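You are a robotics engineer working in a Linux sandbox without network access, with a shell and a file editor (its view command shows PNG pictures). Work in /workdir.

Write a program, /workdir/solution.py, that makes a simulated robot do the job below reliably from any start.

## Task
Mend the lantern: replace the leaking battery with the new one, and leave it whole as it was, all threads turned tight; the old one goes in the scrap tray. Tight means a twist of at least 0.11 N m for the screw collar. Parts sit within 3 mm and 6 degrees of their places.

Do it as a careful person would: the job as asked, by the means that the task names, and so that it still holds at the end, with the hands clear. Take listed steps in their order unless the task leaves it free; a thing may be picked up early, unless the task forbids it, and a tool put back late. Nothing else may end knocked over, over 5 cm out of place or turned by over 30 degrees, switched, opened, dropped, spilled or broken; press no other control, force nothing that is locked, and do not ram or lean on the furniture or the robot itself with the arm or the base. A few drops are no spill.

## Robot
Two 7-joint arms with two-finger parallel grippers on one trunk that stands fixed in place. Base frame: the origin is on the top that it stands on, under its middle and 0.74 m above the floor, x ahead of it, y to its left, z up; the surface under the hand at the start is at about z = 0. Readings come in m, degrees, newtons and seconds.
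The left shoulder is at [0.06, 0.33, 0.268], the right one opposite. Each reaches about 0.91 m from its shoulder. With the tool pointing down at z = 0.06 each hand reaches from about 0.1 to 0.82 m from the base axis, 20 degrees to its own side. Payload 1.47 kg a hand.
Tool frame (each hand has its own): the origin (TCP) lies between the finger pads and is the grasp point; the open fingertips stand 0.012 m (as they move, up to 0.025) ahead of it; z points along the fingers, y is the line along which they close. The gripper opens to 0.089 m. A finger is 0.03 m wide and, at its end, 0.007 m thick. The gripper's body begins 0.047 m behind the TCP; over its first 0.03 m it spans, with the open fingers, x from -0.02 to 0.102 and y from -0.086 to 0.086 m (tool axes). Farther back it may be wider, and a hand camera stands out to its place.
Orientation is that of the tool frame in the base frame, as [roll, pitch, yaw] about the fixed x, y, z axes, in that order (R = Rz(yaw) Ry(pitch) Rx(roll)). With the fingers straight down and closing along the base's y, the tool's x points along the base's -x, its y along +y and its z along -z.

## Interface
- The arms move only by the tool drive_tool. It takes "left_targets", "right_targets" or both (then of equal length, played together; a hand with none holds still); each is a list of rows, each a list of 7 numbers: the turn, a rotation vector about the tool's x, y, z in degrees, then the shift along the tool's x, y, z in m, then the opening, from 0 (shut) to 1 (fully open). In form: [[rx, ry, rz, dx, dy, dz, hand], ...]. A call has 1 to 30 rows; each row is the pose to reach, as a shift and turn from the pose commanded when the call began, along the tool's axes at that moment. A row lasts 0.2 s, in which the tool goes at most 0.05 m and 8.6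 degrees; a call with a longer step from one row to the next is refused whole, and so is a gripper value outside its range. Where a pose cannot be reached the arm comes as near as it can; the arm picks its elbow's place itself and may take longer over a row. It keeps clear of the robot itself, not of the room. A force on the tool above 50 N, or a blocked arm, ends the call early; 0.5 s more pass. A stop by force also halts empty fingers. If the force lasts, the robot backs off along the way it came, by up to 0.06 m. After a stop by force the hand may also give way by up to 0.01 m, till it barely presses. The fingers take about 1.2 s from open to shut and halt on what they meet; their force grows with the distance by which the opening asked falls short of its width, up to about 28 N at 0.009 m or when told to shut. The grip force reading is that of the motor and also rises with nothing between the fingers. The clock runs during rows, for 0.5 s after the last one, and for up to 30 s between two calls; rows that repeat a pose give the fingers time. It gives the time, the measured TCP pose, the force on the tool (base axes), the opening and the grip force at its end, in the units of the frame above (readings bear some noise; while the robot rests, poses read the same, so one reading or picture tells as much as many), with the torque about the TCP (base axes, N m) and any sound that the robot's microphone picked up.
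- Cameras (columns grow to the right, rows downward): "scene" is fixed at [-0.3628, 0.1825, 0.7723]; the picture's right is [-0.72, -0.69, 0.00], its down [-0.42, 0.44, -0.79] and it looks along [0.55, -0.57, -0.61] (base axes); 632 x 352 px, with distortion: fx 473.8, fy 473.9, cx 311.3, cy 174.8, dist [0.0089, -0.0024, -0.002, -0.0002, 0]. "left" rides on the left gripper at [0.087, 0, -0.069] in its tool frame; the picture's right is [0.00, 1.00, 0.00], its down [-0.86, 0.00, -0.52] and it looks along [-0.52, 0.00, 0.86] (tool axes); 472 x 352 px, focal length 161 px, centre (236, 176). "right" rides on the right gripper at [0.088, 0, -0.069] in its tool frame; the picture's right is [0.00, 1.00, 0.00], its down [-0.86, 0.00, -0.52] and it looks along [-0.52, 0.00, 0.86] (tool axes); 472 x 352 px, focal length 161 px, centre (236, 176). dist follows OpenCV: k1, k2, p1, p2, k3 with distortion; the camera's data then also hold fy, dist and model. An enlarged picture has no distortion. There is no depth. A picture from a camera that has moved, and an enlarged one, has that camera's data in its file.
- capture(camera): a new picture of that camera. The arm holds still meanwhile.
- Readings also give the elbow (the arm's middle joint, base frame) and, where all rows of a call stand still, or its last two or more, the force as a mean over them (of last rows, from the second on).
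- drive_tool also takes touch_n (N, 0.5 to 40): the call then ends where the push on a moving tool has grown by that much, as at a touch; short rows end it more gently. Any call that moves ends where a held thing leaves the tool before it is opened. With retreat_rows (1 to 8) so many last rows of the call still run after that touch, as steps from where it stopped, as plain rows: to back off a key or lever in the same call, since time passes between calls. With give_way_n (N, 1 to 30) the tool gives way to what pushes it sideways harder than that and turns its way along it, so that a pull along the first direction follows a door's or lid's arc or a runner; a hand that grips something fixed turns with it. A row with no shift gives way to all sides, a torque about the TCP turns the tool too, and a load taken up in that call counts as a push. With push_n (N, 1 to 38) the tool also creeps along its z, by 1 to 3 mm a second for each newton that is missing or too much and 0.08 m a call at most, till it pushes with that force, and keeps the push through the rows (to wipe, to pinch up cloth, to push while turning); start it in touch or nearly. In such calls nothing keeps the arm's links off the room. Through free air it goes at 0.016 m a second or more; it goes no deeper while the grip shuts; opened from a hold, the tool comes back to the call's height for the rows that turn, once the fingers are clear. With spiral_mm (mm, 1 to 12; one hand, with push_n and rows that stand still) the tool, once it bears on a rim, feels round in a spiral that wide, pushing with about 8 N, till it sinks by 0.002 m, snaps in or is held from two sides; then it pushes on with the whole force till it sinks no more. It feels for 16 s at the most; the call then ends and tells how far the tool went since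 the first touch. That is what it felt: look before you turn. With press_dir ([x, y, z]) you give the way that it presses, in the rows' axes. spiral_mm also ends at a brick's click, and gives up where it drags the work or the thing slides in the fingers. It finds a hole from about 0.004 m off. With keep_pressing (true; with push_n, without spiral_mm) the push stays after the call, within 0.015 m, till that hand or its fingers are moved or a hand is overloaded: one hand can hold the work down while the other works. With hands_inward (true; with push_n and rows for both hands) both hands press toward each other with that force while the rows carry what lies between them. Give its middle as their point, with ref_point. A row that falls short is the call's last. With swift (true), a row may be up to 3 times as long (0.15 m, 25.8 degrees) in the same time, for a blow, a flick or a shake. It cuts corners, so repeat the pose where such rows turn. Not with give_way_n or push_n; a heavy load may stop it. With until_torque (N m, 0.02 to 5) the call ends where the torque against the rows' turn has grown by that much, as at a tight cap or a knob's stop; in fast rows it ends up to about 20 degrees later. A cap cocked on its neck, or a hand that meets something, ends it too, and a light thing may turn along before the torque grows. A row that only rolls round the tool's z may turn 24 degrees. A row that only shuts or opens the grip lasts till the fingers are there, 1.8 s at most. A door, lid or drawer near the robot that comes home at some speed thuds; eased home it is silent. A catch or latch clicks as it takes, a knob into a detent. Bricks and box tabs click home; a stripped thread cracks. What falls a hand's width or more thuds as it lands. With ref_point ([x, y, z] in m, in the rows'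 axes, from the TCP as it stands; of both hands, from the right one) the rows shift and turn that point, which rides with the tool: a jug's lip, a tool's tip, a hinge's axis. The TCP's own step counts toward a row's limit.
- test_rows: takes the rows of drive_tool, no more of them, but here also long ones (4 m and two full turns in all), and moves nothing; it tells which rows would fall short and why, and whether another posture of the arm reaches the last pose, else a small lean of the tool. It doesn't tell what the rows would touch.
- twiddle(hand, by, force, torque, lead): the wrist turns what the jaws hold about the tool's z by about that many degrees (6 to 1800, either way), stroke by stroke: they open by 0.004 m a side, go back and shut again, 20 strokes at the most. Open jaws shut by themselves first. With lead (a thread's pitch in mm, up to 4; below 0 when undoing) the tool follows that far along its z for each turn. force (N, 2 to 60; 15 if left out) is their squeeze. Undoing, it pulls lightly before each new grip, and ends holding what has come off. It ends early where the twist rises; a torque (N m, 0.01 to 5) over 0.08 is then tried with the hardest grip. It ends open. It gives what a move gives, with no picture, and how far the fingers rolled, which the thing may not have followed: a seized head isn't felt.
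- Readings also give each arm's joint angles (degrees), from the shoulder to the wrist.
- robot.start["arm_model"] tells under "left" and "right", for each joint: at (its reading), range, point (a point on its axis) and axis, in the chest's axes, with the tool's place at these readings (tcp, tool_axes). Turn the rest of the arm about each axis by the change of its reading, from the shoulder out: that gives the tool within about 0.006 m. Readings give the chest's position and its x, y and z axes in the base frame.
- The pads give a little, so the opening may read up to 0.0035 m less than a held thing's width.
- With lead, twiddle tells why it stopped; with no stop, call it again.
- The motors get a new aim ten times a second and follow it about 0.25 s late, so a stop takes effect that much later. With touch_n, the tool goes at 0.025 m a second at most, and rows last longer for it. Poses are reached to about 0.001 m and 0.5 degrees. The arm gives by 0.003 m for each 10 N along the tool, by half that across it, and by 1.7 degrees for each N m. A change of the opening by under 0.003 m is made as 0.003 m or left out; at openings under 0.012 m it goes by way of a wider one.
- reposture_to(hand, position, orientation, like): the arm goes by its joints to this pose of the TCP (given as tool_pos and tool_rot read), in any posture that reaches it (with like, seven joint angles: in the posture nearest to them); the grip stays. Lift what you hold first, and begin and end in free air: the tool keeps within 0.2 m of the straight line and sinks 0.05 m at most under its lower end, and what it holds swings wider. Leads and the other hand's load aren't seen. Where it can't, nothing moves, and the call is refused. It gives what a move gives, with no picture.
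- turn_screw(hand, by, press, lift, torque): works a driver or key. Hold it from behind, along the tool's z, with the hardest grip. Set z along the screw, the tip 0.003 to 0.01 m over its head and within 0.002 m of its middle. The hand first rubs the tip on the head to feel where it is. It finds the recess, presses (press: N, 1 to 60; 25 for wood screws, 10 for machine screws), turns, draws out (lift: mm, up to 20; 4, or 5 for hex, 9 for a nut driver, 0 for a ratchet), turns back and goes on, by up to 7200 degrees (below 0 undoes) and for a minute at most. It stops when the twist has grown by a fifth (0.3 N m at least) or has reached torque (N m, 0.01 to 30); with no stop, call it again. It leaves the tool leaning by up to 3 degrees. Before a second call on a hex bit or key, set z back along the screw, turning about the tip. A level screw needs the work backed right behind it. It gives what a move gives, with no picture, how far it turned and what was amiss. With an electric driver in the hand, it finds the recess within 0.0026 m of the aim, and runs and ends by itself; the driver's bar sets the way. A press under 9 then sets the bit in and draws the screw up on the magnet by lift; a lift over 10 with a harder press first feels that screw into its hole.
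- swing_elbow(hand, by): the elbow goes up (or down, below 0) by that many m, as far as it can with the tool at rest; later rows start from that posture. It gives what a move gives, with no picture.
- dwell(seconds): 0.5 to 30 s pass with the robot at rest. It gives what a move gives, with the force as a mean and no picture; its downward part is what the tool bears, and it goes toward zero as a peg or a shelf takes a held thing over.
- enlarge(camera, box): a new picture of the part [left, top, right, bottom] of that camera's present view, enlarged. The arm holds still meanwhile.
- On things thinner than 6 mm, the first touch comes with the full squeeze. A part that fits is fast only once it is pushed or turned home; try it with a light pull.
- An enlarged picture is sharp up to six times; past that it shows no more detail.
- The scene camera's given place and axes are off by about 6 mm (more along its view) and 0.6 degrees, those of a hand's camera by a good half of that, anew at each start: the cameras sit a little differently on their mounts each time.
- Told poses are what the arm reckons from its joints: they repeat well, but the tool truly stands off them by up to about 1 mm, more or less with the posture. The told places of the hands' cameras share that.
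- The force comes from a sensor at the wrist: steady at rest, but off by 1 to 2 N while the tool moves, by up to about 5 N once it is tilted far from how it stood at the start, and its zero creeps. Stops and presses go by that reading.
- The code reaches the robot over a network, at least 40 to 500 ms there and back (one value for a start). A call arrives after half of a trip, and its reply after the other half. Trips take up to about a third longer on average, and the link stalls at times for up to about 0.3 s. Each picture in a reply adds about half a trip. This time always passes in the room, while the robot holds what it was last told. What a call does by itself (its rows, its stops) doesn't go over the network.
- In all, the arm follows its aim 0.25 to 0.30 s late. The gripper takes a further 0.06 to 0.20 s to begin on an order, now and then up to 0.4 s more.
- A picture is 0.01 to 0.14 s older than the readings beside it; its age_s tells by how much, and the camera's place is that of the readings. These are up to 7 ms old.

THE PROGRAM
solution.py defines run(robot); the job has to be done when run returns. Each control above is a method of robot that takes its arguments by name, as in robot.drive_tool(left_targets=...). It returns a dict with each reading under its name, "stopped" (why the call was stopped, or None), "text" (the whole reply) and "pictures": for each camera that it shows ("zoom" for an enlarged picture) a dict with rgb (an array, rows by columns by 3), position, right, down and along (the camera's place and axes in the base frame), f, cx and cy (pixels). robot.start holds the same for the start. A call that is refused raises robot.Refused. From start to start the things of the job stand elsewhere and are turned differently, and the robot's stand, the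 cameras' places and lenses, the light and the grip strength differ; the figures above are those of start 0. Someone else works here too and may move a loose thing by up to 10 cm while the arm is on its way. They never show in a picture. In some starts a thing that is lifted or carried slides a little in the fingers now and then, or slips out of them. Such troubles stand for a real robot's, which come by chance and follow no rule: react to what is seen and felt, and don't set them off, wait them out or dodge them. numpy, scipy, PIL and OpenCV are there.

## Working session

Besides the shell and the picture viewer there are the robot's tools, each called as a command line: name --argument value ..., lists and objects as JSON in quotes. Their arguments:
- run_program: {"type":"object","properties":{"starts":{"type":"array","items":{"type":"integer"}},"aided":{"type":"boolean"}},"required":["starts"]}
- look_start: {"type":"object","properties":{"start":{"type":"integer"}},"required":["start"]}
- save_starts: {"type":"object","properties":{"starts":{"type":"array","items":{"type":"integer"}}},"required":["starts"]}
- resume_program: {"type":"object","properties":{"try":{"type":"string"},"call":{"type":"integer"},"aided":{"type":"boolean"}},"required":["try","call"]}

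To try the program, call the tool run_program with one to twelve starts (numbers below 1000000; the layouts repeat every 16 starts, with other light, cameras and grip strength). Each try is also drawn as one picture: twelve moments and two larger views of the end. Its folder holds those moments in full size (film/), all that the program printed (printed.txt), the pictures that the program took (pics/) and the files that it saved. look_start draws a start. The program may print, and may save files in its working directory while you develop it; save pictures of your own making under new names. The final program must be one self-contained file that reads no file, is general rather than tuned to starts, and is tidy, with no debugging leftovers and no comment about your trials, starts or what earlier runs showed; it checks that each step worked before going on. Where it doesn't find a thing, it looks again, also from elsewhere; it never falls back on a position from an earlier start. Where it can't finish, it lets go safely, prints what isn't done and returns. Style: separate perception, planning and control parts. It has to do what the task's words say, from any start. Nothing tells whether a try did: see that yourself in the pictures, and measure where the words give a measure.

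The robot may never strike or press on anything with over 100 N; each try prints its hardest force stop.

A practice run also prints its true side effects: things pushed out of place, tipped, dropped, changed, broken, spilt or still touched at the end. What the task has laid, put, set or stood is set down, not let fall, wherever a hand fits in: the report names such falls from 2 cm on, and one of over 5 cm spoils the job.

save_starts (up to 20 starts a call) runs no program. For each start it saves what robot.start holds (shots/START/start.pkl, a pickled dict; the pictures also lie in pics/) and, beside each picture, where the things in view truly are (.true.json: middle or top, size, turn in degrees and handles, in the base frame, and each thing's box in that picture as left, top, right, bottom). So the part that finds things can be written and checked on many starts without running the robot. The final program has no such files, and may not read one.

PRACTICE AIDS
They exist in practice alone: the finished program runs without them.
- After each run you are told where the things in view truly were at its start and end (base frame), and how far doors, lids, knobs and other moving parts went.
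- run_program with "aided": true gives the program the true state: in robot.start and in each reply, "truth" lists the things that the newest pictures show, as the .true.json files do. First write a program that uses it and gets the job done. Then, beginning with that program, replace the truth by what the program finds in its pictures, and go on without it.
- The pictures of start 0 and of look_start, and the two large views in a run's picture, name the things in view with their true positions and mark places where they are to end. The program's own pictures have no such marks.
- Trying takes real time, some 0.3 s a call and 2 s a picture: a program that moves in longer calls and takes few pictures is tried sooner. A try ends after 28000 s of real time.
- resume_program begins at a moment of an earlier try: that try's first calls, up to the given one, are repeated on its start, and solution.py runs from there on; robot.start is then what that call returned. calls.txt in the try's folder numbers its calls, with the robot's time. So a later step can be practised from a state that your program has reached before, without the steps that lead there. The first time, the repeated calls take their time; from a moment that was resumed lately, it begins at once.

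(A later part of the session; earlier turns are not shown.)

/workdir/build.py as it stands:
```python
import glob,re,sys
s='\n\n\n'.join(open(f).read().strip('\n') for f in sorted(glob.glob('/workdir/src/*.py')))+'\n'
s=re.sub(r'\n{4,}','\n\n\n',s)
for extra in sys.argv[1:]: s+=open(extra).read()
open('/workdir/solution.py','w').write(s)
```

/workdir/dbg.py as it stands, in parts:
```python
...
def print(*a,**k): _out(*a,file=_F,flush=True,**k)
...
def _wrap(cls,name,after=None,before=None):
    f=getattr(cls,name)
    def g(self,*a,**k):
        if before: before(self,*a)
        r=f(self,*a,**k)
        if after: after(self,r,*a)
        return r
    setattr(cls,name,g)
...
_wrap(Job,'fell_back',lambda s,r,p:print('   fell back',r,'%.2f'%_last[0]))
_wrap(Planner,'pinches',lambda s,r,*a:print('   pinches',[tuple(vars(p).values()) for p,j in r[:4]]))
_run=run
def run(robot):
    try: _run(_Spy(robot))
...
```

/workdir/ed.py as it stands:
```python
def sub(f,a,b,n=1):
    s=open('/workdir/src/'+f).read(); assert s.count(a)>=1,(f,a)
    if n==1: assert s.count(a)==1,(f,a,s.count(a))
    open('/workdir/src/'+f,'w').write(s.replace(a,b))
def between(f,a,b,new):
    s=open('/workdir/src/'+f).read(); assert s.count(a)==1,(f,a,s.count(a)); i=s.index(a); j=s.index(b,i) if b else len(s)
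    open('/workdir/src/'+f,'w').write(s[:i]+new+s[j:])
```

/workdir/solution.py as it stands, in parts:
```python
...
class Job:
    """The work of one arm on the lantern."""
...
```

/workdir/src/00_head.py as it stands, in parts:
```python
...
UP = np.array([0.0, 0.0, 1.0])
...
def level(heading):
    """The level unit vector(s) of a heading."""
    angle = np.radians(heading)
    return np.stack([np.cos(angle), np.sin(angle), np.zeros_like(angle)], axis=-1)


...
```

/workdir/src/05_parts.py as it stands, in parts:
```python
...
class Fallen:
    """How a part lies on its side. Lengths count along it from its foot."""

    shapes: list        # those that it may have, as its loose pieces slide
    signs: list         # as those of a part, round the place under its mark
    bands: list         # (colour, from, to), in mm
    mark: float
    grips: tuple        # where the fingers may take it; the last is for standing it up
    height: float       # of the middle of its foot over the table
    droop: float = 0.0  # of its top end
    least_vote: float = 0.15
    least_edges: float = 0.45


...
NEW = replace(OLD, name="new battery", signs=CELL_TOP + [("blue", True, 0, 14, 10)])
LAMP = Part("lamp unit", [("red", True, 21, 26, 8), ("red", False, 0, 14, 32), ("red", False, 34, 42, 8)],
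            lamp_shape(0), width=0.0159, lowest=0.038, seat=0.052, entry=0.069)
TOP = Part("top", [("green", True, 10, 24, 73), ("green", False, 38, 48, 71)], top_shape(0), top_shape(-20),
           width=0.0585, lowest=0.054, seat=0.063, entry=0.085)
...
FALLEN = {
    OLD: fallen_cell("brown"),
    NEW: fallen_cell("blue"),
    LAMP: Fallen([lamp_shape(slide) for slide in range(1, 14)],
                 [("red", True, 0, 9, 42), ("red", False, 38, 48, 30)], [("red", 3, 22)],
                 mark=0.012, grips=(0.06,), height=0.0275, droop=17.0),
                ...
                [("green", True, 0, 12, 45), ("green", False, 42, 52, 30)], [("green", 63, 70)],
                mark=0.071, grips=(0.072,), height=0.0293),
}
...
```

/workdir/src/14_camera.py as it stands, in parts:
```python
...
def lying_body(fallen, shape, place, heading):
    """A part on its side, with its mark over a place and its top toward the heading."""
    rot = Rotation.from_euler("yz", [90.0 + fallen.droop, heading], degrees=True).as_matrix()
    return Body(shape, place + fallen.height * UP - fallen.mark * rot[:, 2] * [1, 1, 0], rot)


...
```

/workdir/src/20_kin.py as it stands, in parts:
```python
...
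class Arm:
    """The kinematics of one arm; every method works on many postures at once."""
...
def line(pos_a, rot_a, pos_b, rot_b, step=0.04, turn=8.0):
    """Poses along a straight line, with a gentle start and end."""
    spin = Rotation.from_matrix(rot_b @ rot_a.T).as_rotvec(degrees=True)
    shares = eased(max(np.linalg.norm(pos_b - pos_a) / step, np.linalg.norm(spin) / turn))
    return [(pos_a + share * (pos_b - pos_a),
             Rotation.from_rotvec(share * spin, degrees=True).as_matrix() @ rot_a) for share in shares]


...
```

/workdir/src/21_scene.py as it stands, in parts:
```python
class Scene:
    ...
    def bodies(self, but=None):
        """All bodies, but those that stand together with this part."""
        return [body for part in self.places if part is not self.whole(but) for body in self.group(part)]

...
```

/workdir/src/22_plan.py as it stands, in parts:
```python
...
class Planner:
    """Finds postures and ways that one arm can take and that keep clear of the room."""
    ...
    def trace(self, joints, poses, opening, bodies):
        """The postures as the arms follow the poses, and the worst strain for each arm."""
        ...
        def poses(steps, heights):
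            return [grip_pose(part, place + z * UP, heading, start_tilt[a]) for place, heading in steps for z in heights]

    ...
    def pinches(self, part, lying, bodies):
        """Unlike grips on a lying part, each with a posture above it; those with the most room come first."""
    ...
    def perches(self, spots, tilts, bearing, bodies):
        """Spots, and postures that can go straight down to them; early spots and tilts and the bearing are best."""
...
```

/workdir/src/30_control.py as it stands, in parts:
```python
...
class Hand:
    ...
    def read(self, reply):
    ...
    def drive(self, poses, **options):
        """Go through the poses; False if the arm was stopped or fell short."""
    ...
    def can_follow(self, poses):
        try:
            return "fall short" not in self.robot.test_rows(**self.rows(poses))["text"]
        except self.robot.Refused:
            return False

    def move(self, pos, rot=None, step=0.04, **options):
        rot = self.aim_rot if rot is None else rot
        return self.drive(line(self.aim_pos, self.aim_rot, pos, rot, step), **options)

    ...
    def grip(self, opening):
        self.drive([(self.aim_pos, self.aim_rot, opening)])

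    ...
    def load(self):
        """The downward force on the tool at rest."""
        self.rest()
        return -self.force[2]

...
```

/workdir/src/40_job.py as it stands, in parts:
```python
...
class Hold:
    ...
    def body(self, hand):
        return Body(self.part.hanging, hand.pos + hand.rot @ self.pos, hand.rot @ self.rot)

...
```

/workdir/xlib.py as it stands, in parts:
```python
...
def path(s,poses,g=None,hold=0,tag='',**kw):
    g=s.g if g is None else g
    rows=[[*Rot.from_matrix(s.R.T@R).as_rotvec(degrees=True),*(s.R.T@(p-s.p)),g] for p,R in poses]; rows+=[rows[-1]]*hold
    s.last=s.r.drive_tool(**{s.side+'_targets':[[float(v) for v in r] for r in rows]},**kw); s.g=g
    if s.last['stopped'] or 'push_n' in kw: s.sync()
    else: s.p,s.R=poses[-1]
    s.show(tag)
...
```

```bash
cd /workdir && python - <<'E'
from ed import *
sub('05_parts.py','least_edges: float = 0.45\n','least_edges: float = 0.55\n')
sub('05_parts.py','grips=(0.072,), height=0.0293)','grips=(0.072,), height=0.0293, least_edges=0.43)')
s=open('dbg.py').read()
s=s.replace("[tuple(vars(p).values()) for p,j in r[:4]]","[tuple(vars(p).values())[1:] for p,j in r[:4]]")
s=s.replace("_run=run\n","""_fl=fit_lying
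def fit_lying(view,tint,fallen,place,others):
    _best[0]=0; r=_fl(view,tint,fallen,place,others); _last[0]=_best[0]; return r
_wrap(Job,'lay_down',lambda s,r,p:print('   laid',s.hand.pos.round(3),s.hand.joints.round()))
_wrap(Job,'pinch_lying',lambda s,r,p:print('   pinch',r,tuple(vars(p).values())[1:],s.hand.opening))
_run=run
""")
open('dbg.py','w').write(s)
E
cat > inj2.py <<'E'

_RNG=[None]; _DROP={}
_carry=Job.carry
def _carry_drop(self,target,straighten):
    if _RNG[0] is None:
        _RNG[0]=r=np.random.default_rng(int(self.hand.robot.start['pictures']['scene']['rgb'].sum()))
        _DROP[[TOP,LAMP][int(r.integers(2))],False]=r.uniform(0.8,0.97)
    share=_DROP.pop((self.hold.part,straighten),None)
    if share is None: return _carry(self,target,straighten)
    hand=self.hand; drive=hand.drive
    def d(poses,**k):
        del hand.drive
        n=max(1,int(share*len(poses))); w=self.hold.width+0.014
        drive(poses[:n]); pos,rot=hand.aim_pos,hand.aim_rot
        for _ in range(30):
            rv=level(np.array(_RNG[0].uniform(0,360)))*(50 if self.hold.part is TOP else 65); R=Rotation.from_rotvec(rv,degrees=True).as_matrix()@rot
            way=line(pos,rot,pos,R)
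            if R[2,2]<-0.3 and hand.can_follow(way) and np.isfinite(self.planner.trace(hand.joints[None],way,w,self.scene.bodies())[1][0]): drive(way); break
        print('INJECT tip',self.hold.part.name,'%.2f'%share,'height %.3f'%(self.hold.body(hand).pos[2]),rv.round())
        hand.grip(w); hand.move(hand.aim_pos-0.04*hand.aim_rot[:,2]); hand.move(pos+0.03*UP,rot); hand.grip(0.0); return False
    hand.drive=d
    try: return _carry(self,target,straighten)
    finally: hand.__dict__.pop('drive',None)
Job.carry=_carry_drop
E
python build.py dbg.py inj2.py && cat > /tmp/a.py <<'E'
exec(open('/workdir/dev.py').read())
st=pickle.load(open('shots/7/start.pkl','rb')) if os.path.exists('shots/7/start.pkl') else None
P=Planner(Arm(st,'left'),Arm(st,'right'))
for part in (TOP,LAMP,NEW):
  F=FALLEN[part]
  for place in ([0.35,0.2,0],[0.25,0.45,0]):
    out=[]
    for hd in range(0,360,45):
        b=lying_body(F,F.shapes[0],np.array(place),float(hd)); r=P.pinches(part,b,[])
        out.append((hd,len(r),r and (r[0][0].turn,r[0][0].tilt,r[0][0].raising)))
    print(part.name,place,out)
print(len(P.perches([np.array([0.35,0.2,0]),np.array([0.3,0.5,0])],[73],0.0,[])),len(P.perches([np.array([0.35,0.2,0]),np.array([0.3,0.5,0])],[65],0.0,[])))
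E
python /tmp/a.py
```

```text
top [0.35, 0.2, 0] [(0, 2, (0, -17, True)), (45, 2, (0, -17, True)), (90, 2, (0, -17, True)), (135, 2, (0, -17, True)), (180, 2, (0, -17, True)), (225, 2, (0, -17, True)), (270, 2, (0, -17, True)), (315, 2, (0, -17, True))]
top [0.25, 0.45, 0] [(0, 2, (0, -17, True)), (45, 2, (0, -17, True)), (90, 2, (0, -17, True)), (135, 2, (0, -17, True)), (180, 2, (180, -17, False)), (225, 2, (180, -17, False)), (270, 2, (0, -17, True)), (315, 2, (0, -17, True))]
lamp unit [0.35, 0.2, 0] [(0, 2, (0, -17, True)), (45, 2, (0, -17, True)), (90, 2, (0, -17, True)), (135, 2, (180, 0, False)), (180, 2, (0, -17, True)), (225, 2, (0, -17, True)), (270, 2, (0, -17, True)), (315, 2, (0, -17, True))]
lamp unit [0.25, 0.45, 0] [(0, 2, (0, -17, True)), (45, 2, (0, -17, True)), (90, 2, (0, -17, True)), (135, 2, (0, -17, True)), (180, 0, []), (225, 0, []), (270, 0, []), (315, 2, (0, -17, True))]
new battery [0.35, 0.2, 0] [(0, 8, (0, -17, True)), (45, 8, (0, -17, True)), (90, 8, (0, -17, True)), (135, 8, (0, -17, True)), (180, 8, (0, -17, True)), (225, 8, (0, -17, True)), (270, 8, (0, -17, True)), (315, 8, (0, -17, True))]
new battery [0.25, 0.45, 0] [(0, 8, (0, -17, True)), (45, 8, (0, -17, True)), (90, 8, (0, -17, True)), (135, 8, (0, -17, True)), (180, 8, (180, -17, False)), (225, 8, (180, -17, False)), (270, 8, (0, 17, False)), (315, 8, (0, -17, True))]
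8 8
```

run_program --starts '[16,17,18,19,20,21,22,23,25,27,29,31]' --aided true

```text
start 16: the program ran to its end; ended at 2471 s after 937 calls; force stops 0; side effects: none; picture: runs/023_start16/film.png
truly, at the start (base frame, m): lantern base middle [0.295, -0.372, 0.026], turned -124.0 degrees; new battery middle [0.159, -0.344, 0.031], turned 20.0 degrees; lamp unit middle [0.295, -0.372, 0.082], turned -124.0 degrees; reflector middle [0.295, -0.372, 0.081], turned -124.0 degrees; lantern globe middle [0.295, -0.372, 0.094], turned -124.0 degrees; screw collar middle [0.295, -0.372, 0.057], turned -124.0 degrees; lantern hood middle [0.295, -0.372, 0.134], turned -124.0 degrees; scrap tray top [0.012, -0.524, 0.004], turned 75.0 degrees; lantern leaflet middle [0.495, -0.44, 0.133], turned -89.0 degrees; peg tub middle [0.265, -0.21, 0.02], turned -86.0 degrees; teal t-shirt middle [0.177, 0.13, 0.022], its own corners (two of the hem, then the upper outer ends) [[0.126, 0.107, 0.003], [0.181, 0.136, 0.002], [0.209, 0.068, 0.001], [0.133, 0.245, 0.002]], the middle of its top edge [0.222, 0.165, 0.002], 22% lying open; clothes peg middle [0.135, -0.11, 0.008], turned 22.0 degrees
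truly, at the end (base frame, m): lantern base middle [0.294, -0.373, 0.026], turned -122.0 degrees; new battery middle [0.159, -0.344, 0.031], turned 20.0 degrees; lamp unit middle [0.335, -0.239, 0.023], turned -98.0 degrees; seal ring middle [0.331, -0.243, 0.021], turned -107.0 degrees; reflector middle [0.324, -0.239, 0.015], turned -98.0 degrees; lantern globe middle [0.272, -0.518, 0.031], turned -153.0 degrees; screw collar middle [0.272, -0.518, 0.014], turned -134.0 degrees; lantern hood middle [0.272, -0.518, 0.071], turned -153.0 degrees; leaking battery middle [0.294, -0.373, 0.039], turned -122.0 degrees; scrap tray top [0.012, -0.524, 0.004], turned 75.0 degrees; lantern leaflet middle [0.495, -0.44, 0.133], turned -89.0 degrees; peg tub middle [0.262, -0.21, 0.02], turned -87.0 degrees; teal t-shirt middle [0.177, 0.13, 0.022], its own corners (two of the hem, then the upper outer ends) [[0.126, 0.107, 0.003], [0.181, 0.136, 0.002], [0.209, 0.068, 0.001], [0.133, 0.245, 0.002]], the middle of its top edge [0.222, 0.165, 0.002], 22% lying open
[937] ['INJECT tip lamp unit 0.83 height 0.125 [-57. -31.   0.]', 'the lamp unit has slipped out', 'Given up: the lamp unit cannot be found.', 'Not done: the leaking battery is not in the scrap tray; the new battery is not in the lant']

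start 17: the program ran to its end; ended at 706 s after 384 calls; force stops 0; side effects: none; picture: runs/023_start17/film.png
truly, at the start (base frame, m): lantern base middle [0.203, -0.407, 0.026], turned -134.0 degrees; new battery middle [0.063, -0.495, 0.031], turned 86.0 degrees; lamp unit middle [0.203, -0.407, 0.082], turned -134.0 degrees; reflector middle [0.203, -0.407, 0.081], turned -134.0 degrees; lantern globe middle [0.203, -0.407, 0.094], turned -134.0 degrees; screw collar middle [0.203, -0.407, 0.057], turned -134.0 degrees; lantern hood middle [0.203, -0.407, 0.134], turned -134.0 degrees; scrap tray top [0.18, -0.573, 0.004], turned -125.0 degrees; torch box middle [0.045, -0.77, 0.019], turned -2.0 degrees; cell box middle [0.18, -0.77, 0.012], turned 5.0 degrees; candle box middle [0.05, -0.86, 0.015], turned 2.0 degrees; night lamp box middle [0.19, -0.86, 0.02], turned -4.0 degrees; scrap tray middle [0.18, -0.573, 0.015], turned -125.0 degrees; peg tub middle [0.265, -0.21, 0.02], turned -86.0 degrees; adaptor box middle [0.295, -0.89, 0.02], turned -86.0 degrees; lantern leaflet middle [0.48, -0.353, 0.133], turned -87.0 degrees
truly, at the end (base frame, m): lantern base middle [0.203, -0.406, 0.026], turned -135.0 degrees; lamp unit middle [0.203, -0.406, 0.082], turned -144.0 degrees; reflector middle [0.202, -0.406, 0.081], turned -142.0 degrees; lantern globe middle [0.202, -0.406, 0.094], turned -136.0 degrees; screw collar middle [0.203, -0.406, 0.057], turned -103.0 degrees; lantern hood middle [0.202, -0.406, 0.134], turned -136.0 degrees; leaking battery middle [0.177, -0.569, 0.035], turned 176.0 degrees; scrap tray top [0.18, -0.573, 0.004], turned -125.0 degrees; lantern leaflet middle [0.48, -0.353, 0.133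], turned -87.0 degrees; peg tub middle [0.265, -0.21, 0.02], turned -86.0 degrees; teal t-shirt middle [0.177, 0.13, 0.022], its own corners (two of the hem, then the upper outer ends) [[0.126, 0.107, 0.003], [0.181, 0.136, 0.002], [0.209, 0.068, 0.001], [0.133, 0.245, 0.002]], the middle of its top edge [0.222, 0.165, 0.002], 22% lying open
truly, parts that move: brown carton left wall turns from 90 (shut) to 0 (open) degrees: 2 at the start, 2 to 2 on the way, 2 at the end; brown carton left bottom flap turns from 90 (shut) to 0 (open) degrees: 0 at the start, 0 to 0 on the way, 0 at the end
[384] ['INJECT tip lamp unit 0.84 height 0.143 [-65.   1.   0.]', 'the lamp unit has slipped out', 'The lantern is mended.']

start 18: the program ran to its end; ended at 721 s after 381 calls; force stops 0; side effects: none; picture: runs/023_start18/film.png
truly, at the start (base frame, m): lantern base middle [0.298, 0.323, 0.026], turned 129.0 degrees; new battery middle [0.149, 0.561, 0.031], turned -179.0 degrees; lamp unit middle [0.298, 0.323, 0.082], turned 129.0 degrees; reflector middle [0.298, 0.323, 0.081], turned 129.0 degrees; lantern globe middle [0.298, 0.323, 0.094], turned 129.0 degrees; screw collar middle [0.298, 0.323, 0.057], turned 129.0 degrees; lantern hood middle [0.298, 0.323, 0.134], turned 129.0 degrees; scrap tray top [0.163, 0.465, 0.004], turned -171.0 degrees; clothes peg middle [0.315, 0.05, 0.008], turned 160.0 degrees; clothes peg middle [0.215, 0.06, 0.008], turned -158.0 degrees; torch box middle [0.305, 0.72, 0.019], turned 178.0 degrees; scrap tray middle [0.163, 0.465, 0.015], turned -171.0 degrees; cell box middle [0.17, 0.72, 0.012], turned -175.0 degrees; teal t-shirt middle [0.173, -0.18, 0.022], its own corners (two of the hem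, then the upper outer ends) [[0.223, -0.157, 0.003], [0.169, -0.186, 0.002], [0.141, -0.118, 0.001], [0.217, -0.295, 0.002]], the middle of its top edge [0.128, -0.215, 0.002], 22% lying open; candle box middle [0.3, 0.81, 0.015], turned -178.0 degrees; peg tub middle [0.085, 0.16, 0.02], turned 94.0 degrees
truly, at the end (base frame, m): lantern base middle [0.298, 0.324, 0.026], turned 123.0 degrees; new battery middle [0.298, 0.325, 0.039], turned 104.0 degrees; lamp unit middle [0.298, 0.324, 0.082], turned 97.0 degrees; seal ring middle [0.298, 0.324, 0.059], turned 94.0 degrees; reflector middle [0.298, 0.324, 0.081], turned 98.0 degrees; lantern globe middle [0.298, 0.325, 0.094], turned 123.0 degrees; screw collar middle [0.298, 0.324, 0.057], turned 148.0 degrees; lantern hood middle [0.298, 0.325, 0.134], turned 123.0 degrees; leaking battery middle [0.161, 0.464, 0.035], turned -164.0 degrees; scrap tray top [0.163, 0.465, 0.004], turned -171.0 degrees; teal t-shirt middle [0.173, -0.18, 0.022], its own corners (two of the hem, then the upper outer ends) [[0.223, -0.157, 0.003], [0.169, -0.186, 0.002], [0.141, -0.118, 0.001], [0.217, -0.295, 0.002]], the middle of its top edge [0.128, -0.215, 0.002], 22% lying open; scrap tray middle [0.163, 0.465, 0.015], turned -171.0 degrees; clothes peg middle [0.315, 0.05, 0.008], turned 160.0 degrees
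truly, parts that move: brown carton left top flap turns from 90 (shut) to 0 (open) degrees: 0 at the start, 0 to 0 on the way, 0 at the end
[381] ['INJECT tip lamp unit 0.88 height 0.124 [62. 18.  0.]', 'the lamp unit has slipped out', 'The lantern is mended.']

start 19: the program ran to its end; ended at 679 s after 373 calls; force stops 0; side effects: none; picture: runs/023_start19/film.png
truly, at the start (base frame, m): lantern base middle [0.201, 0.382, 0.026], turned 75.0 degrees; new battery middle [0.143, 0.485, 0.031], turned 149.0 degrees; lamp unit middle [0.201, 0.382, 0.082], turned 75.0 degrees; reflector middle [0.201, 0.382, 0.081], turned 75.0 degrees; lantern globe middle [0.201, 0.382, 0.094], turned 75.0 degrees; screw collar middle [0.201, 0.382, 0.057], turned 75.0 degrees; lantern hood middle [0.201, 0.382, 0.134], turned 75.0 degrees; scrap tray top [0.338, 0.544, 0.004], turned -86.0 degrees; clothes peg middle [0.315, 0.05, 0.008], turned 160.0 degrees; adaptor box middle [0.055, 0.84, 0.02], turned 94.0 degrees; night lamp box middle [0.16, 0.81, 0.02], turned 176.0 degrees; cell box middle [0.17, 0.72, 0.012], turned -175.0 degrees; clothes peg middle [0.215, 0.06, 0.008], turned -158.0 degrees; carton leaflet middle [-0.154, 0.93, 0.133], turned 90.0 degrees; torch box middle [0.305, 0.72, 0.019], turned 178.0 degrees; candle box middle [0.3, 0.81, 0.015], turned -178.0 degrees
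truly, at the end (base frame, m): lantern base middle [0.2, 0.382, 0.026], turned 72.0 degrees; new battery middle [0.2, 0.382, 0.039], turned 106.0 degrees; lamp unit middle [0.2, 0.382, 0.082], turned 54.0 degrees; seal ring middle [0.2, 0.382, 0.059], turned 59.0 degrees; reflector middle [0.2, 0.382, 0.081], turned 53.0 degrees; lantern globe middle [0.201, 0.382, 0.094], turned 72.0 degrees; screw collar middle [0.2, 0.382, 0.057], turned 105.0 degrees; lantern hood middle [0.201, 0.382, 0.134], turned 72.0 degrees; leaking battery middle [0.337, 0.542, 0.035], turned 93.0 degrees; scrap tray top [0.338, 0.544, 0.004], turned -86.0 degrees; scrap tray middle [0.338, 0.544, 0.015], turned -86.0 degrees; teal t-shirt middle [0.173, -0.18, 0.022], its own corners (two of the hem, then the upper outer ends) [[0.223, -0.157, 0.003], [0.169, -0.186, 0.002], [0.141, -0.118, 0.001], [0.217, -0.295, 0.002]], the middle of its top edge [0.128, -0.215, 0.002], 22% lying open; clothes peg middle [0.315, 0.05, 0.008], turned 160.0 degrees
truly, parts that move: brown carton left top flap turns from 90 (shut) to 0 (open) degrees: 0 at the start, 0 to 0 on the way, 0 at the end
[373] ['INJECT tip lamp unit 0.83 height 0.125 [59. 27.  0.]', 'the lamp unit has slipped out', 'The lantern is mended.']

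start 20: the program ran to its end; ended at 331 s after 152 calls; force stops 0; side effects: none; picture: runs/023_start20/film.png
truly, at the start (base frame, m): lantern base middle [0.204, -0.385, 0.026], turned -74.0 degrees; new battery middle [0.245, -0.546, 0.031], turned -164.0 degrees; lamp unit middle [0.204, -0.385, 0.082], turned -74.0 degrees; reflector middle [0.204, -0.385, 0.081], turned -74.0 degrees; lantern globe middle [0.204, -0.385, 0.094], turned -74.0 degrees; screw collar middle [0.204, -0.385, 0.057], turned -74.0 degrees; lantern hood middle [0.204, -0.385, 0.134], turned -74.0 degrees; scrap tray top [0.065, -0.619, 0.004], turned -177.0 degrees; torch box middle [0.045, -0.77, 0.019], turned -2.0 degrees; cell box middle [0.18, -0.77, 0.012], turned 5.0 degrees; scrap tray middle [0.065, -0.619, 0.015], turned -177.0 degrees; candle box middle [0.05, -0.86, 0.015], turned 2.0 degrees; night lamp box middle [0.19, -0.86, 0.02], turned -4.0 degrees; peg tub middle [0.265, -0.21, 0.02], turned -86.0 degrees; lantern leaflet middle [0.438, -0.376, 0.133], turned -87.0 degrees; teal t-shirt middle [0.177, 0.13, 0.022], its own corners (two of the hem, then the upper outer ends) [[0.126, 0.107, 0.003], [0.181, 0.136, 0.002], [0.209, 0.068, 0.001], [0.133, 0.245, 0.002]], the middle of its top edge [0.222, 0.165, 0.002], 22% lying open
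truly, at the end (base frame, m): lantern base middle [0.204, -0.386, 0.026], turned -75.0 degrees; new battery middle [0.245, -0.546, 0.031], turned -164.0 degrees; lamp unit middle [0.203, -0.385, 0.082], turned -75.0 degrees; seal ring middle [0.203, -0.386, 0.059], turned -75.0 degrees; reflector middle [0.203, -0.385, 0.081], turned -75.0 degrees; lantern globe middle [0.288, -0.409, 0.031], turned -101.0 degrees; screw collar middle [0.288, -0.409, 0.014], turned -100.0 degrees; lantern hood middle [0.288, -0.409, 0.071], turned -101.0 degrees; scrap tray top [0.065, -0.619, 0.004], turned -177.0 degrees; lantern leaflet middle [0.438, -0.376, 0.133], turned -87.0 degrees; peg tub middle [0.265, -0.21, 0.02], turned -86.0 degrees; teal t-shirt middle [0.177, 0.13, 0.022], its own corners (two of the hem, then the upper outer ends) [[0.126, 0.107, 0.003], [0.181, 0.136, 0.002], [0.209, 0.068, 0.001], [0.133, 0.245, 0.002]], the middle of its top edge [0.222, 0.165, 0.002], 22% lying open
[152] ['INJECT tip top 0.88 height 0.175 [50.  6.  0.]', 'the top has slipped out', 'Given up: the top lies out of reach.', 'Not done: the leaking battery is not in the scrap tray; the new battery is not in the lant']

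start 21: the program ran to its end; ended at 774 s after 376 calls; force stops 0; side effects: none; picture: runs/023_start21/film.png
truly, at the start (base frame, m): lantern base middle [0.217, 0.301, 0.026], turned 114.0 degrees; new battery middle [0.285, 0.427, 0.031], turned 90.0 degrees; lamp unit middle [0.217, 0.301, 0.082], turned 114.0 degrees; reflector middle [0.217, 0.301, 0.081], turned 114.0 degrees; lantern globe middle [0.217, 0.301, 0.094], turned 114.0 degrees; screw collar middle [0.217, 0.301, 0.057], turned 114.0 degrees; lantern hood middle [0.217, 0.301, 0.134], turned 114.0 degrees; scrap tray top [0.184, 0.507, 0.004], turned 175.0 degrees; clothes peg middle [0.315, 0.05, 0.008], turned 160.0 degrees; cell box middle [0.17, 0.72, 0.012], turned -175.0 degrees; night lamp box middle [0.16, 0.81, 0.02], turned 176.0 degrees; clothes peg middle [0.215, 0.06, 0.008], turned -158.0 degrees; torch box middle [0.305, 0.72, 0.019], turned 178.0 degrees; candle box middle [0.3, 0.81, 0.015], turned -178.0 degrees; adaptor box middle [0.055, 0.84, 0.02], turned 94.0 degrees; scrap tray middle [0.184, 0.507, 0.015], turned 175.0 degrees
truly, at the end (base frame, m): lantern base middle [0.218, 0.301, 0.026], turned 111.0 degrees; new battery middle [0.218, 0.301, 0.039], turned 54.0 degrees; lamp unit middle [0.218, 0.302, 0.082], turned 139.0 degrees; seal ring middle [0.218, 0.301, 0.059], turned 138.0 degrees; reflector middle [0.217, 0.302, 0.081], turned 138.0 degrees; lantern globe middle [0.218, 0.302, 0.094], turned 111.0 degrees; screw collar middle [0.218, 0.301, 0.057], turned 135.0 degrees; lantern hood middle [0.218, 0.302, 0.134], turned 111.0 degrees; leaking battery middle [0.182, 0.502, 0.035], turned 180.0 degrees; scrap tray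 top [0.184, 0.507, 0.004], turned 175.0 degrees; teal t-shirt middle [0.173, -0.18, 0.022], its own corners (two of the hem, then the upper outer ends) [[0.223, -0.157, 0.003], [0.169, -0.186, 0.002], [0.141, -0.118, 0.001], [0.217, -0.295, 0.002]], the middle of its top edge [0.128, -0.215, 0.002], 22% lying open; scrap tray middle [0.184, 0.507, 0.015], turned 175.0 degrees; clothes peg middle [0.315, 0.05, 0.008], turned 160.0 degrees
truly, parts that move: brown carton left top flap turns from 90 (shut) to 0 (open) degrees: 0 at the start, 0 to 0 on the way, 0 at the end
[376] ['INJECT tip lamp unit 0.90 height 0.123 [ 63. -15.   0.]', 'the lamp unit has slipped out', 'The lantern is mended.']

start 22: the program ran to its end; ended at 356 s after 143 calls; force stops 0; side effects: none; picture: runs/023_start22/film.png
truly, at the start (base frame, m): lantern base middle [0.224, -0.383, 0.026], turned -42.0 degrees; new battery middle [0.073, -0.454, 0.031], turned 114.0 degrees; lamp unit middle [0.224, -0.383, 0.082], turned -42.0 degrees; reflector middle [0.224, -0.383, 0.081], turned -42.0 degrees; lantern globe middle [0.224, -0.383, 0.094], turned -42.0 degrees; screw collar middle [0.224, -0.383, 0.057], turned -42.0 degrees; lantern hood middle [0.224, -0.383, 0.134], turned -42.0 degrees; scrap tray top [0.172, -0.561, 0.004], turned 80.0 degrees; peg tub middle [0.265, -0.21, 0.02], turned -86.0 degrees; torch box middle [0.045, -0.77, 0.019], turned -2.0 degrees; lantern leaflet middle [0.485, -0.395, 0.133], turned -88.0 degrees; cell box middle [0.18, -0.77, 0.012], turned 5.0 degrees; candle box middle [0.05, -0.86, 0.015], turned 2.0 degrees; night lamp box middle [0.19, -0.86, 0.02], turned -4.0 degrees; teal t-shirt middle [0.177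, 0.13, 0.022], its own corners (two of the hem, then the upper outer ends) [[0.126, 0.107, 0.003], [0.181, 0.136, 0.002], [0.209, 0.068, 0.001], [0.133, 0.245, 0.002]], the middle of its top edge [0.222, 0.165, 0.002], 22% lying open; scrap tray middle [0.172, -0.561, 0.015], turned 80.0 degrees
truly, at the end (base frame, m): lantern base middle [0.224, -0.383, 0.026], turned -41.0 degrees; new battery middle [0.073, -0.454, 0.031], turned 114.0 degrees; lamp unit middle [0.223, -0.383, 0.082], turned -41.0 degrees; seal ring middle [0.223, -0.383, 0.059], turned -41.0 degrees; reflector middle [0.223, -0.383, 0.081], turned -41.0 degrees; lantern globe middle [0.287, -0.435, 0.031], turned -61.0 degrees; screw collar middle [0.288, -0.435, 0.014], turned -36.0 degrees; lantern hood middle [0.287, -0.435, 0.071], turned -61.0 degrees; scrap tray top [0.172, -0.561, 0.004], turned 80.0 degrees; lantern leaflet middle [0.485, -0.395, 0.133], turned -88.0 degrees; peg tub middle [0.265, -0.21, 0.02], turned -86.0 degrees; teal t-shirt middle [0.177, 0.13, 0.022], its own corners (two of the hem, then the upper outer ends) [[0.126, 0.107, 0.003], [0.181, 0.136, 0.002], [0.209, 0.068, 0.001], [0.133, 0.245, 0.002]], the middle of its top edge [0.222, 0.165, 0.002], 22% lying open
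[143] ['INJECT tip top 0.89 height 0.173 [41. 28.  0.]', 'the top has slipped out', 'Given up: the top lies out of reach.', 'Not done: the leaking battery is not in the scrap tray; the new battery is not in the lant']

start 23: the program ran to its end; ended at 961 s after 426 calls; force stops 0; side effects: none; picture: runs/023_start23/film.png
truly, at the start (base frame, m): lantern base middle [0.32, 0.479, 0.026], turned 81.0 degrees; new battery middle [0.241, 0.348, 0.031], turned 6.0 degrees; lamp unit middle [0.32, 0.479, 0.082], turned 81.0 degrees; reflector middle [0.32, 0.479, 0.081], turned 81.0 degrees; lantern globe middle [0.32, 0.479, 0.094], turned 81.0 degrees; screw collar middle [0.32, 0.479, 0.057], turned 81.0 degrees; lantern hood middle [0.32, 0.479, 0.134], turned 81.0 degrees; scrap tray top [0.167, 0.462, 0.004], turned -171.0 degrees; scrap tray middle [0.167, 0.462, 0.015], turned -171.0 degrees; clothes peg middle [0.315, 0.05, 0.008], turned 160.0 degrees; torch box middle [0.305, 0.72, 0.019], turned 178.0 degrees; clothes peg middle [0.215, 0.06, 0.008], turned -158.0 degrees; cell box middle [0.17, 0.72, 0.012], turned -175.0 degrees; candle box middle [0.3, 0.81, 0.015], turned -178.0 degrees
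truly, at the end (base frame, m): lantern base middle [0.321, 0.479, 0.026], turned 80.0 degrees; new battery middle [0.321, 0.479, 0.039], turned 29.0 degrees; lamp unit middle [0.321, 0.479, 0.082], turned 80.0 degrees; seal ring middle [0.32, 0.478, 0.059], turned 81.0 degrees; reflector middle [0.32, 0.479, 0.081], turned 82.0 degrees; lantern globe middle [0.321, 0.479, 0.094], turned 104.0 degrees; screw collar middle [0.321, 0.479, 0.057], turned 139.0 degrees; lantern hood middle [0.321, 0.479, 0.134], turned 104.0 degrees; leaking battery middle [0.165, 0.46, 0.035], turned 102.0 degrees; scrap tray top [0.167, 0.462, 0.004], turned -171.0 degrees; teal t-shirt middle [0.173, -0.18, 0.022], its own corners (two of the hem, then the upper outer ends) [[0.223, -0.157, 0.003], [0.169, -0.186, 0.002], [0.141, -0.118, 0.001], [0.217, -0.295, 0.002]], the middle of its top edge [0.128, -0.215, 0.002], 22% lying open; scrap tray middle [0.167, 0.462, 0.015], turned -171.0 degrees; clothes peg middle [0.315, 0.05, 0.008], turned 160.0 degrees
truly, parts that move: brown carton left top flap turns from 90 (shut) to 0 (open) degrees: 0 at the start, 0 to 0 on the way, 0 at the end
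[423] ['INJECT tip top 0.86 height 0.173 [-39. -31.   0.]', 'the top has slipped out', 'the top has moved', 'The lantern is mended.']

start 25: the program ran to its end; ended at 1020 s after 458 calls; force stops 0; side effects: none; picture: runs/023_start25/film.png
truly, at the start (base frame, m): lantern base middle [0.278, -0.442, 0.026], turned -118.0 degrees; new battery middle [0.055, -0.597, 0.031], turned 52.0 degrees; lamp unit middle [0.278, -0.442, 0.082], turned -118.0 degrees; reflector middle [0.278, -0.442, 0.081], turned -118.0 degrees; lantern globe middle [0.278, -0.442, 0.094], turned -118.0 degrees; screw collar middle [0.278, -0.442, 0.057], turned -118.0 degrees; lantern hood middle [0.278, -0.442, 0.134], turned -118.0 degrees; scrap tray top [0.053, -0.472, 0.004], turned -166.0 degrees; torch box middle [0.045, -0.77, 0.019], turned -2.0 degrees; cell box middle [0.18, -0.77, 0.012], turned 5.0 degrees; candle box middle [0.05, -0.86, 0.015], turned 2.0 degrees; night lamp box middle [0.19, -0.86, 0.02], turned -4.0 degrees; scrap tray middle [0.053, -0.472, 0.015], turned -166.0 degrees; adaptor box middle [0.295, -0.89, 0.02], turned -86.0 degrees; peg tub middle [0.265, -0.21, 0.02], turned -86.0 degrees; brown carton left wall middle [0.11, -1.03, 0.008], turned to 2.0 degrees (shut 90.0, open 0.0)
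truly, at the end (base frame, m): lantern base middle [0.278, -0.442, 0.026], turned -117.0 degrees; reflector middle [0.279, -0.443, 0.081], turned -119.0 degrees; lantern globe middle [0.278, -0.443, 0.094], turned -149.0 degrees; screw collar middle [0.278, -0.442, 0.057], turned -137.0 degrees; lantern hood middle [0.278, -0.443, 0.134], turned -149.0 degrees; leaking battery middle [0.055, -0.47, 0.035], turned 174.0 degrees; scrap tray top [0.053, -0.472, 0.004], turned -166.0 degrees; lantern leaflet middle [0.472, -0.442, 0.133], turned -86.0 degrees; peg tub middle [0.265, -0.21, 0.02], turned -86.0 degrees; teal t-shirt middle [0.177, 0.13, 0.022], its own corners (two of the hem, then the upper outer ends) [[0.126, 0.107, 0.003], [0.181, 0.136, 0.002], [0.209, 0.068, 0.001], [0.133, 0.245, 0.002]], the middle of its top edge [0.222, 0.165, 0.002], 22% lying open
truly, parts that move: brown carton left wall turns from 90 (shut) to 0 (open) degrees: 2 at the start, 2 to 2 on the way, 2 at the end; brown carton left bottom flap turns from 90 (shut) to 0 (open) degrees: 0 at the start, 0 to 0 on the way, 0 at the end
[458] ['INJECT tip top 0.95 height 0.172 [ 16. -47.   0.]', 'the top has slipped out', 'the top has moved', 'The lantern is mended.']

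start 27: the program ran to its end; ended at 713 s after 382 calls; force stops 0; side effects: none; picture: runs/023_start27/film.png
truly, at the start (base frame, m): lantern base middle [0.054, 0.497, 0.026], turned 41.0 degrees; new battery middle [0.175, 0.465, 0.031], turned 31.0 degrees; lamp unit middle [0.054, 0.497, 0.082], turned 41.0 degrees; reflector middle [0.054, 0.497, 0.081], turned 41.0 degrees; lantern globe middle [0.054, 0.497, 0.094], turned 41.0 degrees; screw collar middle [0.054, 0.497, 0.057], turned 41.0 degrees; lantern hood middle [0.054, 0.497, 0.134], turned 41.0 degrees; scrap tray top [0.299, 0.395, 0.004], turned 109.0 degrees; adaptor box middle [0.055, 0.84, 0.02], turned 94.0 degrees; clothes peg middle [0.315, 0.05, 0.008], turned 160.0 degrees; night lamp box middle [0.16, 0.81, 0.02], turned 176.0 degrees; cell box middle [0.17, 0.72, 0.012], turned -175.0 degrees; clothes peg middle [0.215, 0.06, 0.008], turned -158.0 degrees; carton leaflet middle [-0.154, 0.93, 0.133], turned 90.0 degrees; torch box middle [0.305, 0.72, 0.019], turned 178.0 degrees; candle box middle [0.3, 0.81, 0.015], turned -178.0 degrees
truly, at the end (base frame, m): lantern base middle [0.054, 0.498, 0.026], turned 36.0 degrees; new battery middle [0.054, 0.498, 0.039], turned 68.0 degrees; lamp unit middle [0.054, 0.499, 0.082], turned 74.0 degrees; seal ring middle [0.054, 0.498, 0.059], turned 79.0 degrees; reflector middle [0.053, 0.499, 0.081], turned 73.0 degrees; lantern globe middle [0.054, 0.498, 0.094], turned 36.0 degrees; screw collar middle [0.054, 0.498, 0.057], turned 63.0 degrees; lantern hood middle [0.054, 0.498, 0.134], turned 36.0 degrees; leaking battery middle [0.293, 0.395, 0.035], turned -33.0 degrees; scrap tray top [0.299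, 0.395, 0.004], turned 109.0 degrees; scrap tray middle [0.299, 0.395, 0.015], turned 109.0 degrees; teal t-shirt middle [0.173, -0.18, 0.022], its own corners (two of the hem, then the upper outer ends) [[0.224, -0.157, 0.003], [0.169, -0.186, 0.002], [0.141, -0.118, 0.001], [0.217, -0.295, 0.002]], the middle of its top edge [0.128, -0.215, 0.002], 22% lying open; clothes peg middle [0.315, 0.05, 0.008], turned 160.0 degrees
truly, parts that move: brown carton left top flap turns from 90 (shut) to 0 (open) degrees: 0 at the start, 0 to 0 on the way, 0 at the end
[382] ['INJECT tip lamp unit 0.95 height 0.143 [64. 10.  0.]', 'the lamp unit has slipped out', 'The lantern is mended.']

start 29: the program ran to its end; ended at 700 s after 381 calls; force stops 0; side effects: none; picture: runs/023_start29/film.png
truly, at the start (base frame, m): lantern base middle [0.082, -0.5, 0.026], turned -150.0 degrees; new battery middle [0.063, -0.621, 0.031], turned -26.0 degrees; lamp unit middle [0.082, -0.5, 0.082], turned -150.0 degrees; reflector middle [0.082, -0.5, 0.081], turned -150.0 degrees; lantern globe middle [0.082, -0.5, 0.094], turned -150.0 degrees; screw collar middle [0.082, -0.5, 0.057], turned -150.0 degrees; lantern hood middle [0.082, -0.5, 0.134], turned -150.0 degrees; scrap tray top [0.243, -0.426, 0.004], turned -44.0 degrees; torch box middle [0.045, -0.77, 0.019], turned -2.0 degrees; cell box middle [0.18, -0.77, 0.012], turned 5.0 degrees; candle box middle [0.05, -0.86, 0.015], turned 2.0 degrees; night lamp box middle [0.19, -0.86, 0.02], turned -4.0 degrees; peg tub middle [0.265, -0.21, 0.02], turned -86.0 degrees; adaptor box middle [0.295, -0.89, 0.02], turned -86.0 degrees; brown carton left wall middle [0.11, -1.03, 0.008],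 turned to 2.0 degrees (shut 90.0, open 0.0); brown carton left bottom flap middle [0.025, -1.03, 0.008], turned to 0.0 degrees (shut 90.0, open 0.0)
truly, at the end (base frame, m): lantern base middle [0.082, -0.501, 0.026], turned -153.0 degrees; lamp unit middle [0.082, -0.501, 0.082], turned 162.0 degrees; reflector middle [0.082, -0.501, 0.081], turned 156.0 degrees; lantern globe middle [0.082, -0.501, 0.094], turned -152.0 degrees; screw collar middle [0.082, -0.501, 0.057], turned -122.0 degrees; lantern hood middle [0.082, -0.501, 0.134], turned -152.0 degrees; leaking battery middle [0.243, -0.424, 0.035], turned -96.0 degrees; scrap tray top [0.243, -0.426, 0.004], turned -44.0 degrees; lantern leaflet middle [0.486, -0.436, 0.133], turned -98.0 degrees; peg tub middle [0.265, -0.21, 0.02], turned -86.0 degrees; scrap tray middle [0.243, -0.426, 0.015], turned -44.0 degrees; teal t-shirt middle [0.177, 0.13, 0.022], its own corners (two of the hem, then the upper outer ends) [[0.126, 0.107, 0.003], [0.181, 0.136, 0.002], [0.209, 0.068, 0.001], [0.133, 0.245, 0.002]], the middle of its top edge [0.222, 0.165, 0.002], 22% lying open
truly, parts that move: brown carton left wall turns from 90 (shut) to 0 (open) degrees: 2 at the start, 2 to 2 on the way, 2 at the end; brown carton left bottom flap turns from 90 (shut) to 0 (open) degrees: 0 at the start, 0 to 0 on the way, 0 at the end; brown carton left top flap turns from 90 (shut) to 0 (open) degrees: 0 at the start, 0 to 0 on the way, 0 at the end
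[381] ['INJECT tip lamp unit 0.81 height 0.144 [  2. -65.   0.]', 'the lamp unit has slipped out', 'The lantern is mended.']

start 31: the program ran to its end; ended at 912 s after 433 calls; force stops 0; side effects: none; picture: runs/023_start31/film.png
truly, at the start (base frame, m): lantern base middle [0.261, -0.494, 0.026], turned -18.0 degrees; new battery middle [0.097, -0.619, 0.031], turned 67.0 degrees; lamp unit middle [0.261, -0.494, 0.082], turned -18.0 degrees; reflector middle [0.261, -0.494, 0.081], turned -18.0 degrees; lantern globe middle [0.261, -0.494, 0.094], turned -18.0 degrees; screw collar middle [0.261, -0.494, 0.057], turned -18.0 degrees; lantern hood middle [0.261, -0.494, 0.134], turned -18.0 degrees; scrap tray top [0.085, -0.48, 0.004], turned 127.0 degrees; torch box middle [0.045, -0.77, 0.019], turned -2.0 degrees; cell box middle [0.18, -0.77, 0.012], turned 5.0 degrees; candle box middle [0.05, -0.86, 0.015], turned 2.0 degrees; night lamp box middle [0.19, -0.86, 0.02], turned -4.0 degrees; peg tub middle [0.265, -0.21, 0.02], turned -86.0 degrees; scrap tray middle [0.085, -0.48, 0.015], turned 127.0 degrees; adaptor box middle [0.295, -0.89, 0.02], turned -86.0 degrees; teal t-shirt middle [0.177, 0.13, 0.022], its own corners (two of the hem, then the upper outer ends) [[0.126, 0.107, 0.003], [0.181, 0.136, 0.002], [0.209, 0.068, 0.001], [0.133, 0.245, 0.002]], the middle of its top edge [0.222, 0.165, 0.002], 22% lying open
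truly, at the end (base frame, m): lantern base middle [0.261, -0.495, 0.026], turned -22.0 degrees; lamp unit middle [0.261, -0.496, 0.082], turned -25.0 degrees; reflector middle [0.261, -0.496, 0.081], turned -18.0 degrees; lantern globe middle [0.262, -0.496, 0.094], turned 8.0 degrees; screw collar middle [0.261, -0.495, 0.057], turned 41.0 degrees; lantern hood middle [0.262, -0.496, 0.134], turned 8.0 degrees; leaking battery middle [0.081, -0.476, 0.035], turned -62.0 degrees; scrap tray top [0.085, -0.48, 0.004], turned 127.0 degrees; lantern leaflet middle [0.492, -0.382, 0.133], turned -82.0 degrees; peg tub middle [0.265, -0.21, 0.02], turned -86.0 degrees; teal t-shirt middle [0.177, 0.13, 0.022], its own corners (two of the hem, then the upper outer ends) [[0.126, 0.107, 0.003], [0.181, 0.136, 0.002], [0.209, 0.068, 0.001], [0.133, 0.245, 0.002]], the middle of its top edge [0.222, 0.165, 0.002], 22% lying open
truly, parts that move: brown carton left wall turns from 90 (shut) to 0 (open) degrees: 2 at the start, 2 to 2 on the way, 2 at the end; brown carton left bottom flap turns from 90 (shut) to 0 (open) degrees: 0 at the start, 0 to 0 on the way, 0 at the end
[432] ['INJECT tip top 0.87 height 0.173 [-49.   9.   0.]', 'the top has slipped out', 'The lantern is mended.']
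```

```bash
cd /workdir; for s in 20 22 23 25 31; do echo "#### $s"; sed -n '/INJECT/,$p' runs/023_start$s/dbg.txt | grep -v "as much as was asked" | cut -c1-170 | awk '/bring \[.lamp unit., None/{exit} {print}' | head -40; done
```

```text
#### 20
INJECT tip top 0.88 height 0.175 [50.  6.  0.]
   text t=283 drive_tool ['heard: thud']
the top has slipped out; trying again
== call 126 t=291 find ['top']
   fell back False 0.14
   see#25 top False 0.00 moved [0. 0.] err [ -7.4 -39.9]
   lying 9.0   see#28 top True 0.44 moved [-6.6  0.5] err [126.  -39.4]
== call 148 t=314 bring ['top', None]
== call 148 t=314 take_lying ['top']
   pinches []
Given up: the top lies out of reach.
== call 148 t=314 finish []
Not done: the leaking battery is not in the scrap tray; the new battery is not in the lantern; the top is not in the lantern; the collar is not tight.
lantern base [0.204, -0.386, 0.026] -75.0 0; screw collar [0.288, -0.409, 0.014] -100.0 0; lantern globe [0.288, -0.409, 0.031] -101.0 0; lantern hood [0.288, -0.409, 0.0
#### 22
INJECT tip top 0.89 height 0.173 [41. 28.  0.]
   text t=295 drive_tool ['heard: thud, thud']
the top has slipped out; trying again
== call 128 t=303 find ['top']
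   fell back False 0.82
   see#22 top False 0.26 moved [0. 0.] err [ 10.4 -26.7]
   lying -175.0   see#25 top True 0.43 moved [-10.7  13.8] err [119.6 -36.9]
== call 139 t=334 bring ['top', None]
== call 139 t=334 take_lying ['top']
   pinches []
Given up: the top lies out of reach.
== call 139 t=334 finish []
Not done: the leaking battery is not in the scrap tray; the new battery is not in the lantern; the top is not in the lantern; the collar is not tight.
lantern base [0.224, -0.383, 0.026] -41.0 0; screw collar [0.288, -0.435, 0.014] -36.0 0; lantern globe [0.287, -0.435, 0.031] -61.0 0; lantern hood [0.287, -0.435, 0.071
#### 23
INJECT tip top 0.86 height 0.173 [-39. -31.   0.]
   text t=280 drive_tool ['heard: thud']
the top has slipped out; trying again
== call 121 t=289 find ['top']
   fell back False 0.83
   see#22 top False 0.00 moved [0. 0.] err [-7.1 60.5]
   see#25 top False 0.27 moved [ -6.3 -88.3] err [-7.1 60.5]
   lying -86.0   see#27 top True 0.50 moved [-14.9 -14.7] err [-1.2  8.1]
== call 136 t=324 bring ['top', None]
== call 136 t=324 take_lying ['top']
   pinches [(0, 0.072, -17, 0, 0.008), (180, 0.072, 0, 0, 0.008)]
   lying -86.0   see#29 top True 0.53 moved [  1.1 -14.8] err [-0.1 -6.6]
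the top has moved; trying again
== call 143 t=390 bring ['top', None]
== call 143 t=390 take_lying ['top']
   pinches [(0, 0.072, -17, 0, 0.008), (180, 0.072, 0, 0, 0.008)]
   lying -85.0   see#31 top True 0.56 moved [0.3 0.2] err [ 0.2 -6.4]
   pinch True (0, 0.072, -17, 0, 0.008) 0.0583
   REFUSED reposture_to it found no way there; nothing moved
   REFUSED reposture_to it found no way there; nothing moved
   REFUSED reposture_to it found no way there; nothing moved
   held#32 0.75 change [-0.6  3.1 -6. ] lean 2.9 err (array([0.3, 0.7, 0.5]), 4)
== call 158 t=446 lay_down [None]
   laid [0.358 0.303 0.154] [ 36.  13.   4. 132. -42.  96. 157.]
== call 162 t=458 find ['top']
   fell back False 0.60
   see#33 top True 0.92 moved [1.  0.7] err [ 0.2 -0.3]
#### 25
INJECT tip top 0.95 height 0.172 [ 16. -47.   0.]
   text t=258 drive_tool ['heard: thud, thud']
the top has slipped out; trying again
== call 121 t=265 find ['top']
   fell back False 0.82
   see#22 top False 0.00 moved [0. 0.] err [-64.  -66.6]
   see#25 top False 0.32 moved [-138.9  -24.6] err [-64.  -66.6]
   see#27 top False 0.38 moved [-34.9 -67.4] err [-64.  -66.6]
   see#29 top False 0.00 moved [-138.   48.] err [-64.  -66.6]
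   see#31 top False 0.36 moved [-139.3  -32. ] err [-64.  -66.6]
   see#33 top False 0.35 moved [ -3. -92.] err [-64.  -66.6]
   lying 52.0   see#35 top True 0.53 moved [ 19.6 -17.9] err [6.7 7.8]
== call 152 t=374 bring ['top', None]
== call 152 t=374 take_lying ['top']
   pinches [(180, 0.072, -25, 14, 0.004), (0, 0.072, 17, 14, 0.004)]
   lying 53.0   see#37 top True 0.62 moved [-12.9 -16.7] err [-6.2 -8.9]
the top has moved; trying again
== call 159 t=428 bring ['top', None]
== call 159 t=428 take_lying ['top']
   pinches [(180, 0.072, -17, 0, 0.008), (0, 0.072, 17, 0, 0.008)]
   lying 53.0   see#39 top True 0.66 moved [5.6 7.7] err [-0.6 -1.2]
   pinch True (180, 0.072, -17, 0, 0.008) 0.0589
   held#40 0.44 change [-0.1 -0.2  0.1] lean 89.9 err (array([-1.6,  0.1, -0.6]), 87)
== call 172 t=475 lay_down [None]
   laid [ 0.272 -0.587  0.11 ] [-56. -24.   5. 167.  22.  22. 141.]
== call 176 t=488 find ['top']
   fell back False 0.00
   lying -31.0   see#42 top True 0.53 moved [ 6.5 -4.4] err [ 5.5 -3.3]
== call 181 t=495 bring ['top', None]
== call 181 t=495 take_lying ['top']
   pinches [(0, 0.072, -17, 0, 0.008), (180, 0.072, 0, 0, 0.008)]
   lying -31.0   see#44 top True 0.56 moved [-8.2  4.8] err [-2.7  1.4]
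   pinch True (0, 0.072, -17, 0, 0.008) 0.0589
   held#45 0.82 change [3.5 2.6 2.6] lean 3.3 err (array([ 0.5,  0.2, -0.3]), 4)
== call 194 t=569 lay_down [None]
   laid [ 0.266 -0.596  0.144] [ -84.    9.   -4.  140.   56.   86. -154.]
== call 198 t=581 find ['top']
   fell back False 0.59
   see#46 top True 0.91 moved [ 0.4 -1.5] err [ 0.4 -0.4]
#### 31
INJECT tip top 0.87 height 0.173 [-49.   9.   0.]
   text t=255 drive_tool ['heard: thud, thud']
the top has slipped out; trying again
== call 120 t=263 find ['top']
   fell back False 0.81
   see#22 top False 0.00 moved [0. 0.] err [48.3 91.8]
   see#25 top False 0.25 moved [ 19.6 -39.6] err [48.3 91.8]
   see#27 top False 0.30 moved [-138.7  -30.7] err [48.3 91.8]
   see#29 top False 0.28 moved [-82. -86.] err [48.3 91.8]
   see#31 top False 0.26 moved [-136.3  -36.7] err [48.3 91.8]
   lying -137.0   see#33 top True 0.61 moved [-8.5  8.2] err [1.8 0. ]
== call 147 t=378 bring ['top', None]
== call 147 t=378 take_lying ['top']
   pinches [(0, 0.072, -17, 0, 0.008), (180, 0.072, 0, 0, 0.008)]
   lying -137.0   see#35 top True 0.73 moved [0.6 1.1] err [2.4 1.1]
   pinch True (0, 0.072, -17, 0, 0.008) 0.0588
   REFUSED reposture_to it found no way there; nothing moved
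   held#36 0.82 change [3.4 2.1 2.5] lean 3.4 err (array([0.4, 0.3, 0.5]), 4)
== call 161 t=456 lay_down [None]
   laid [ 0.334 -0.624  0.146] [ -74.   17.   -5.  129.   61.   86. -149.]
== call 165 t=468 find ['top']
   fell back False 0.54
   see#37 top True 0.83 moved [0.6 1.6] err [0.6 0.5]
```

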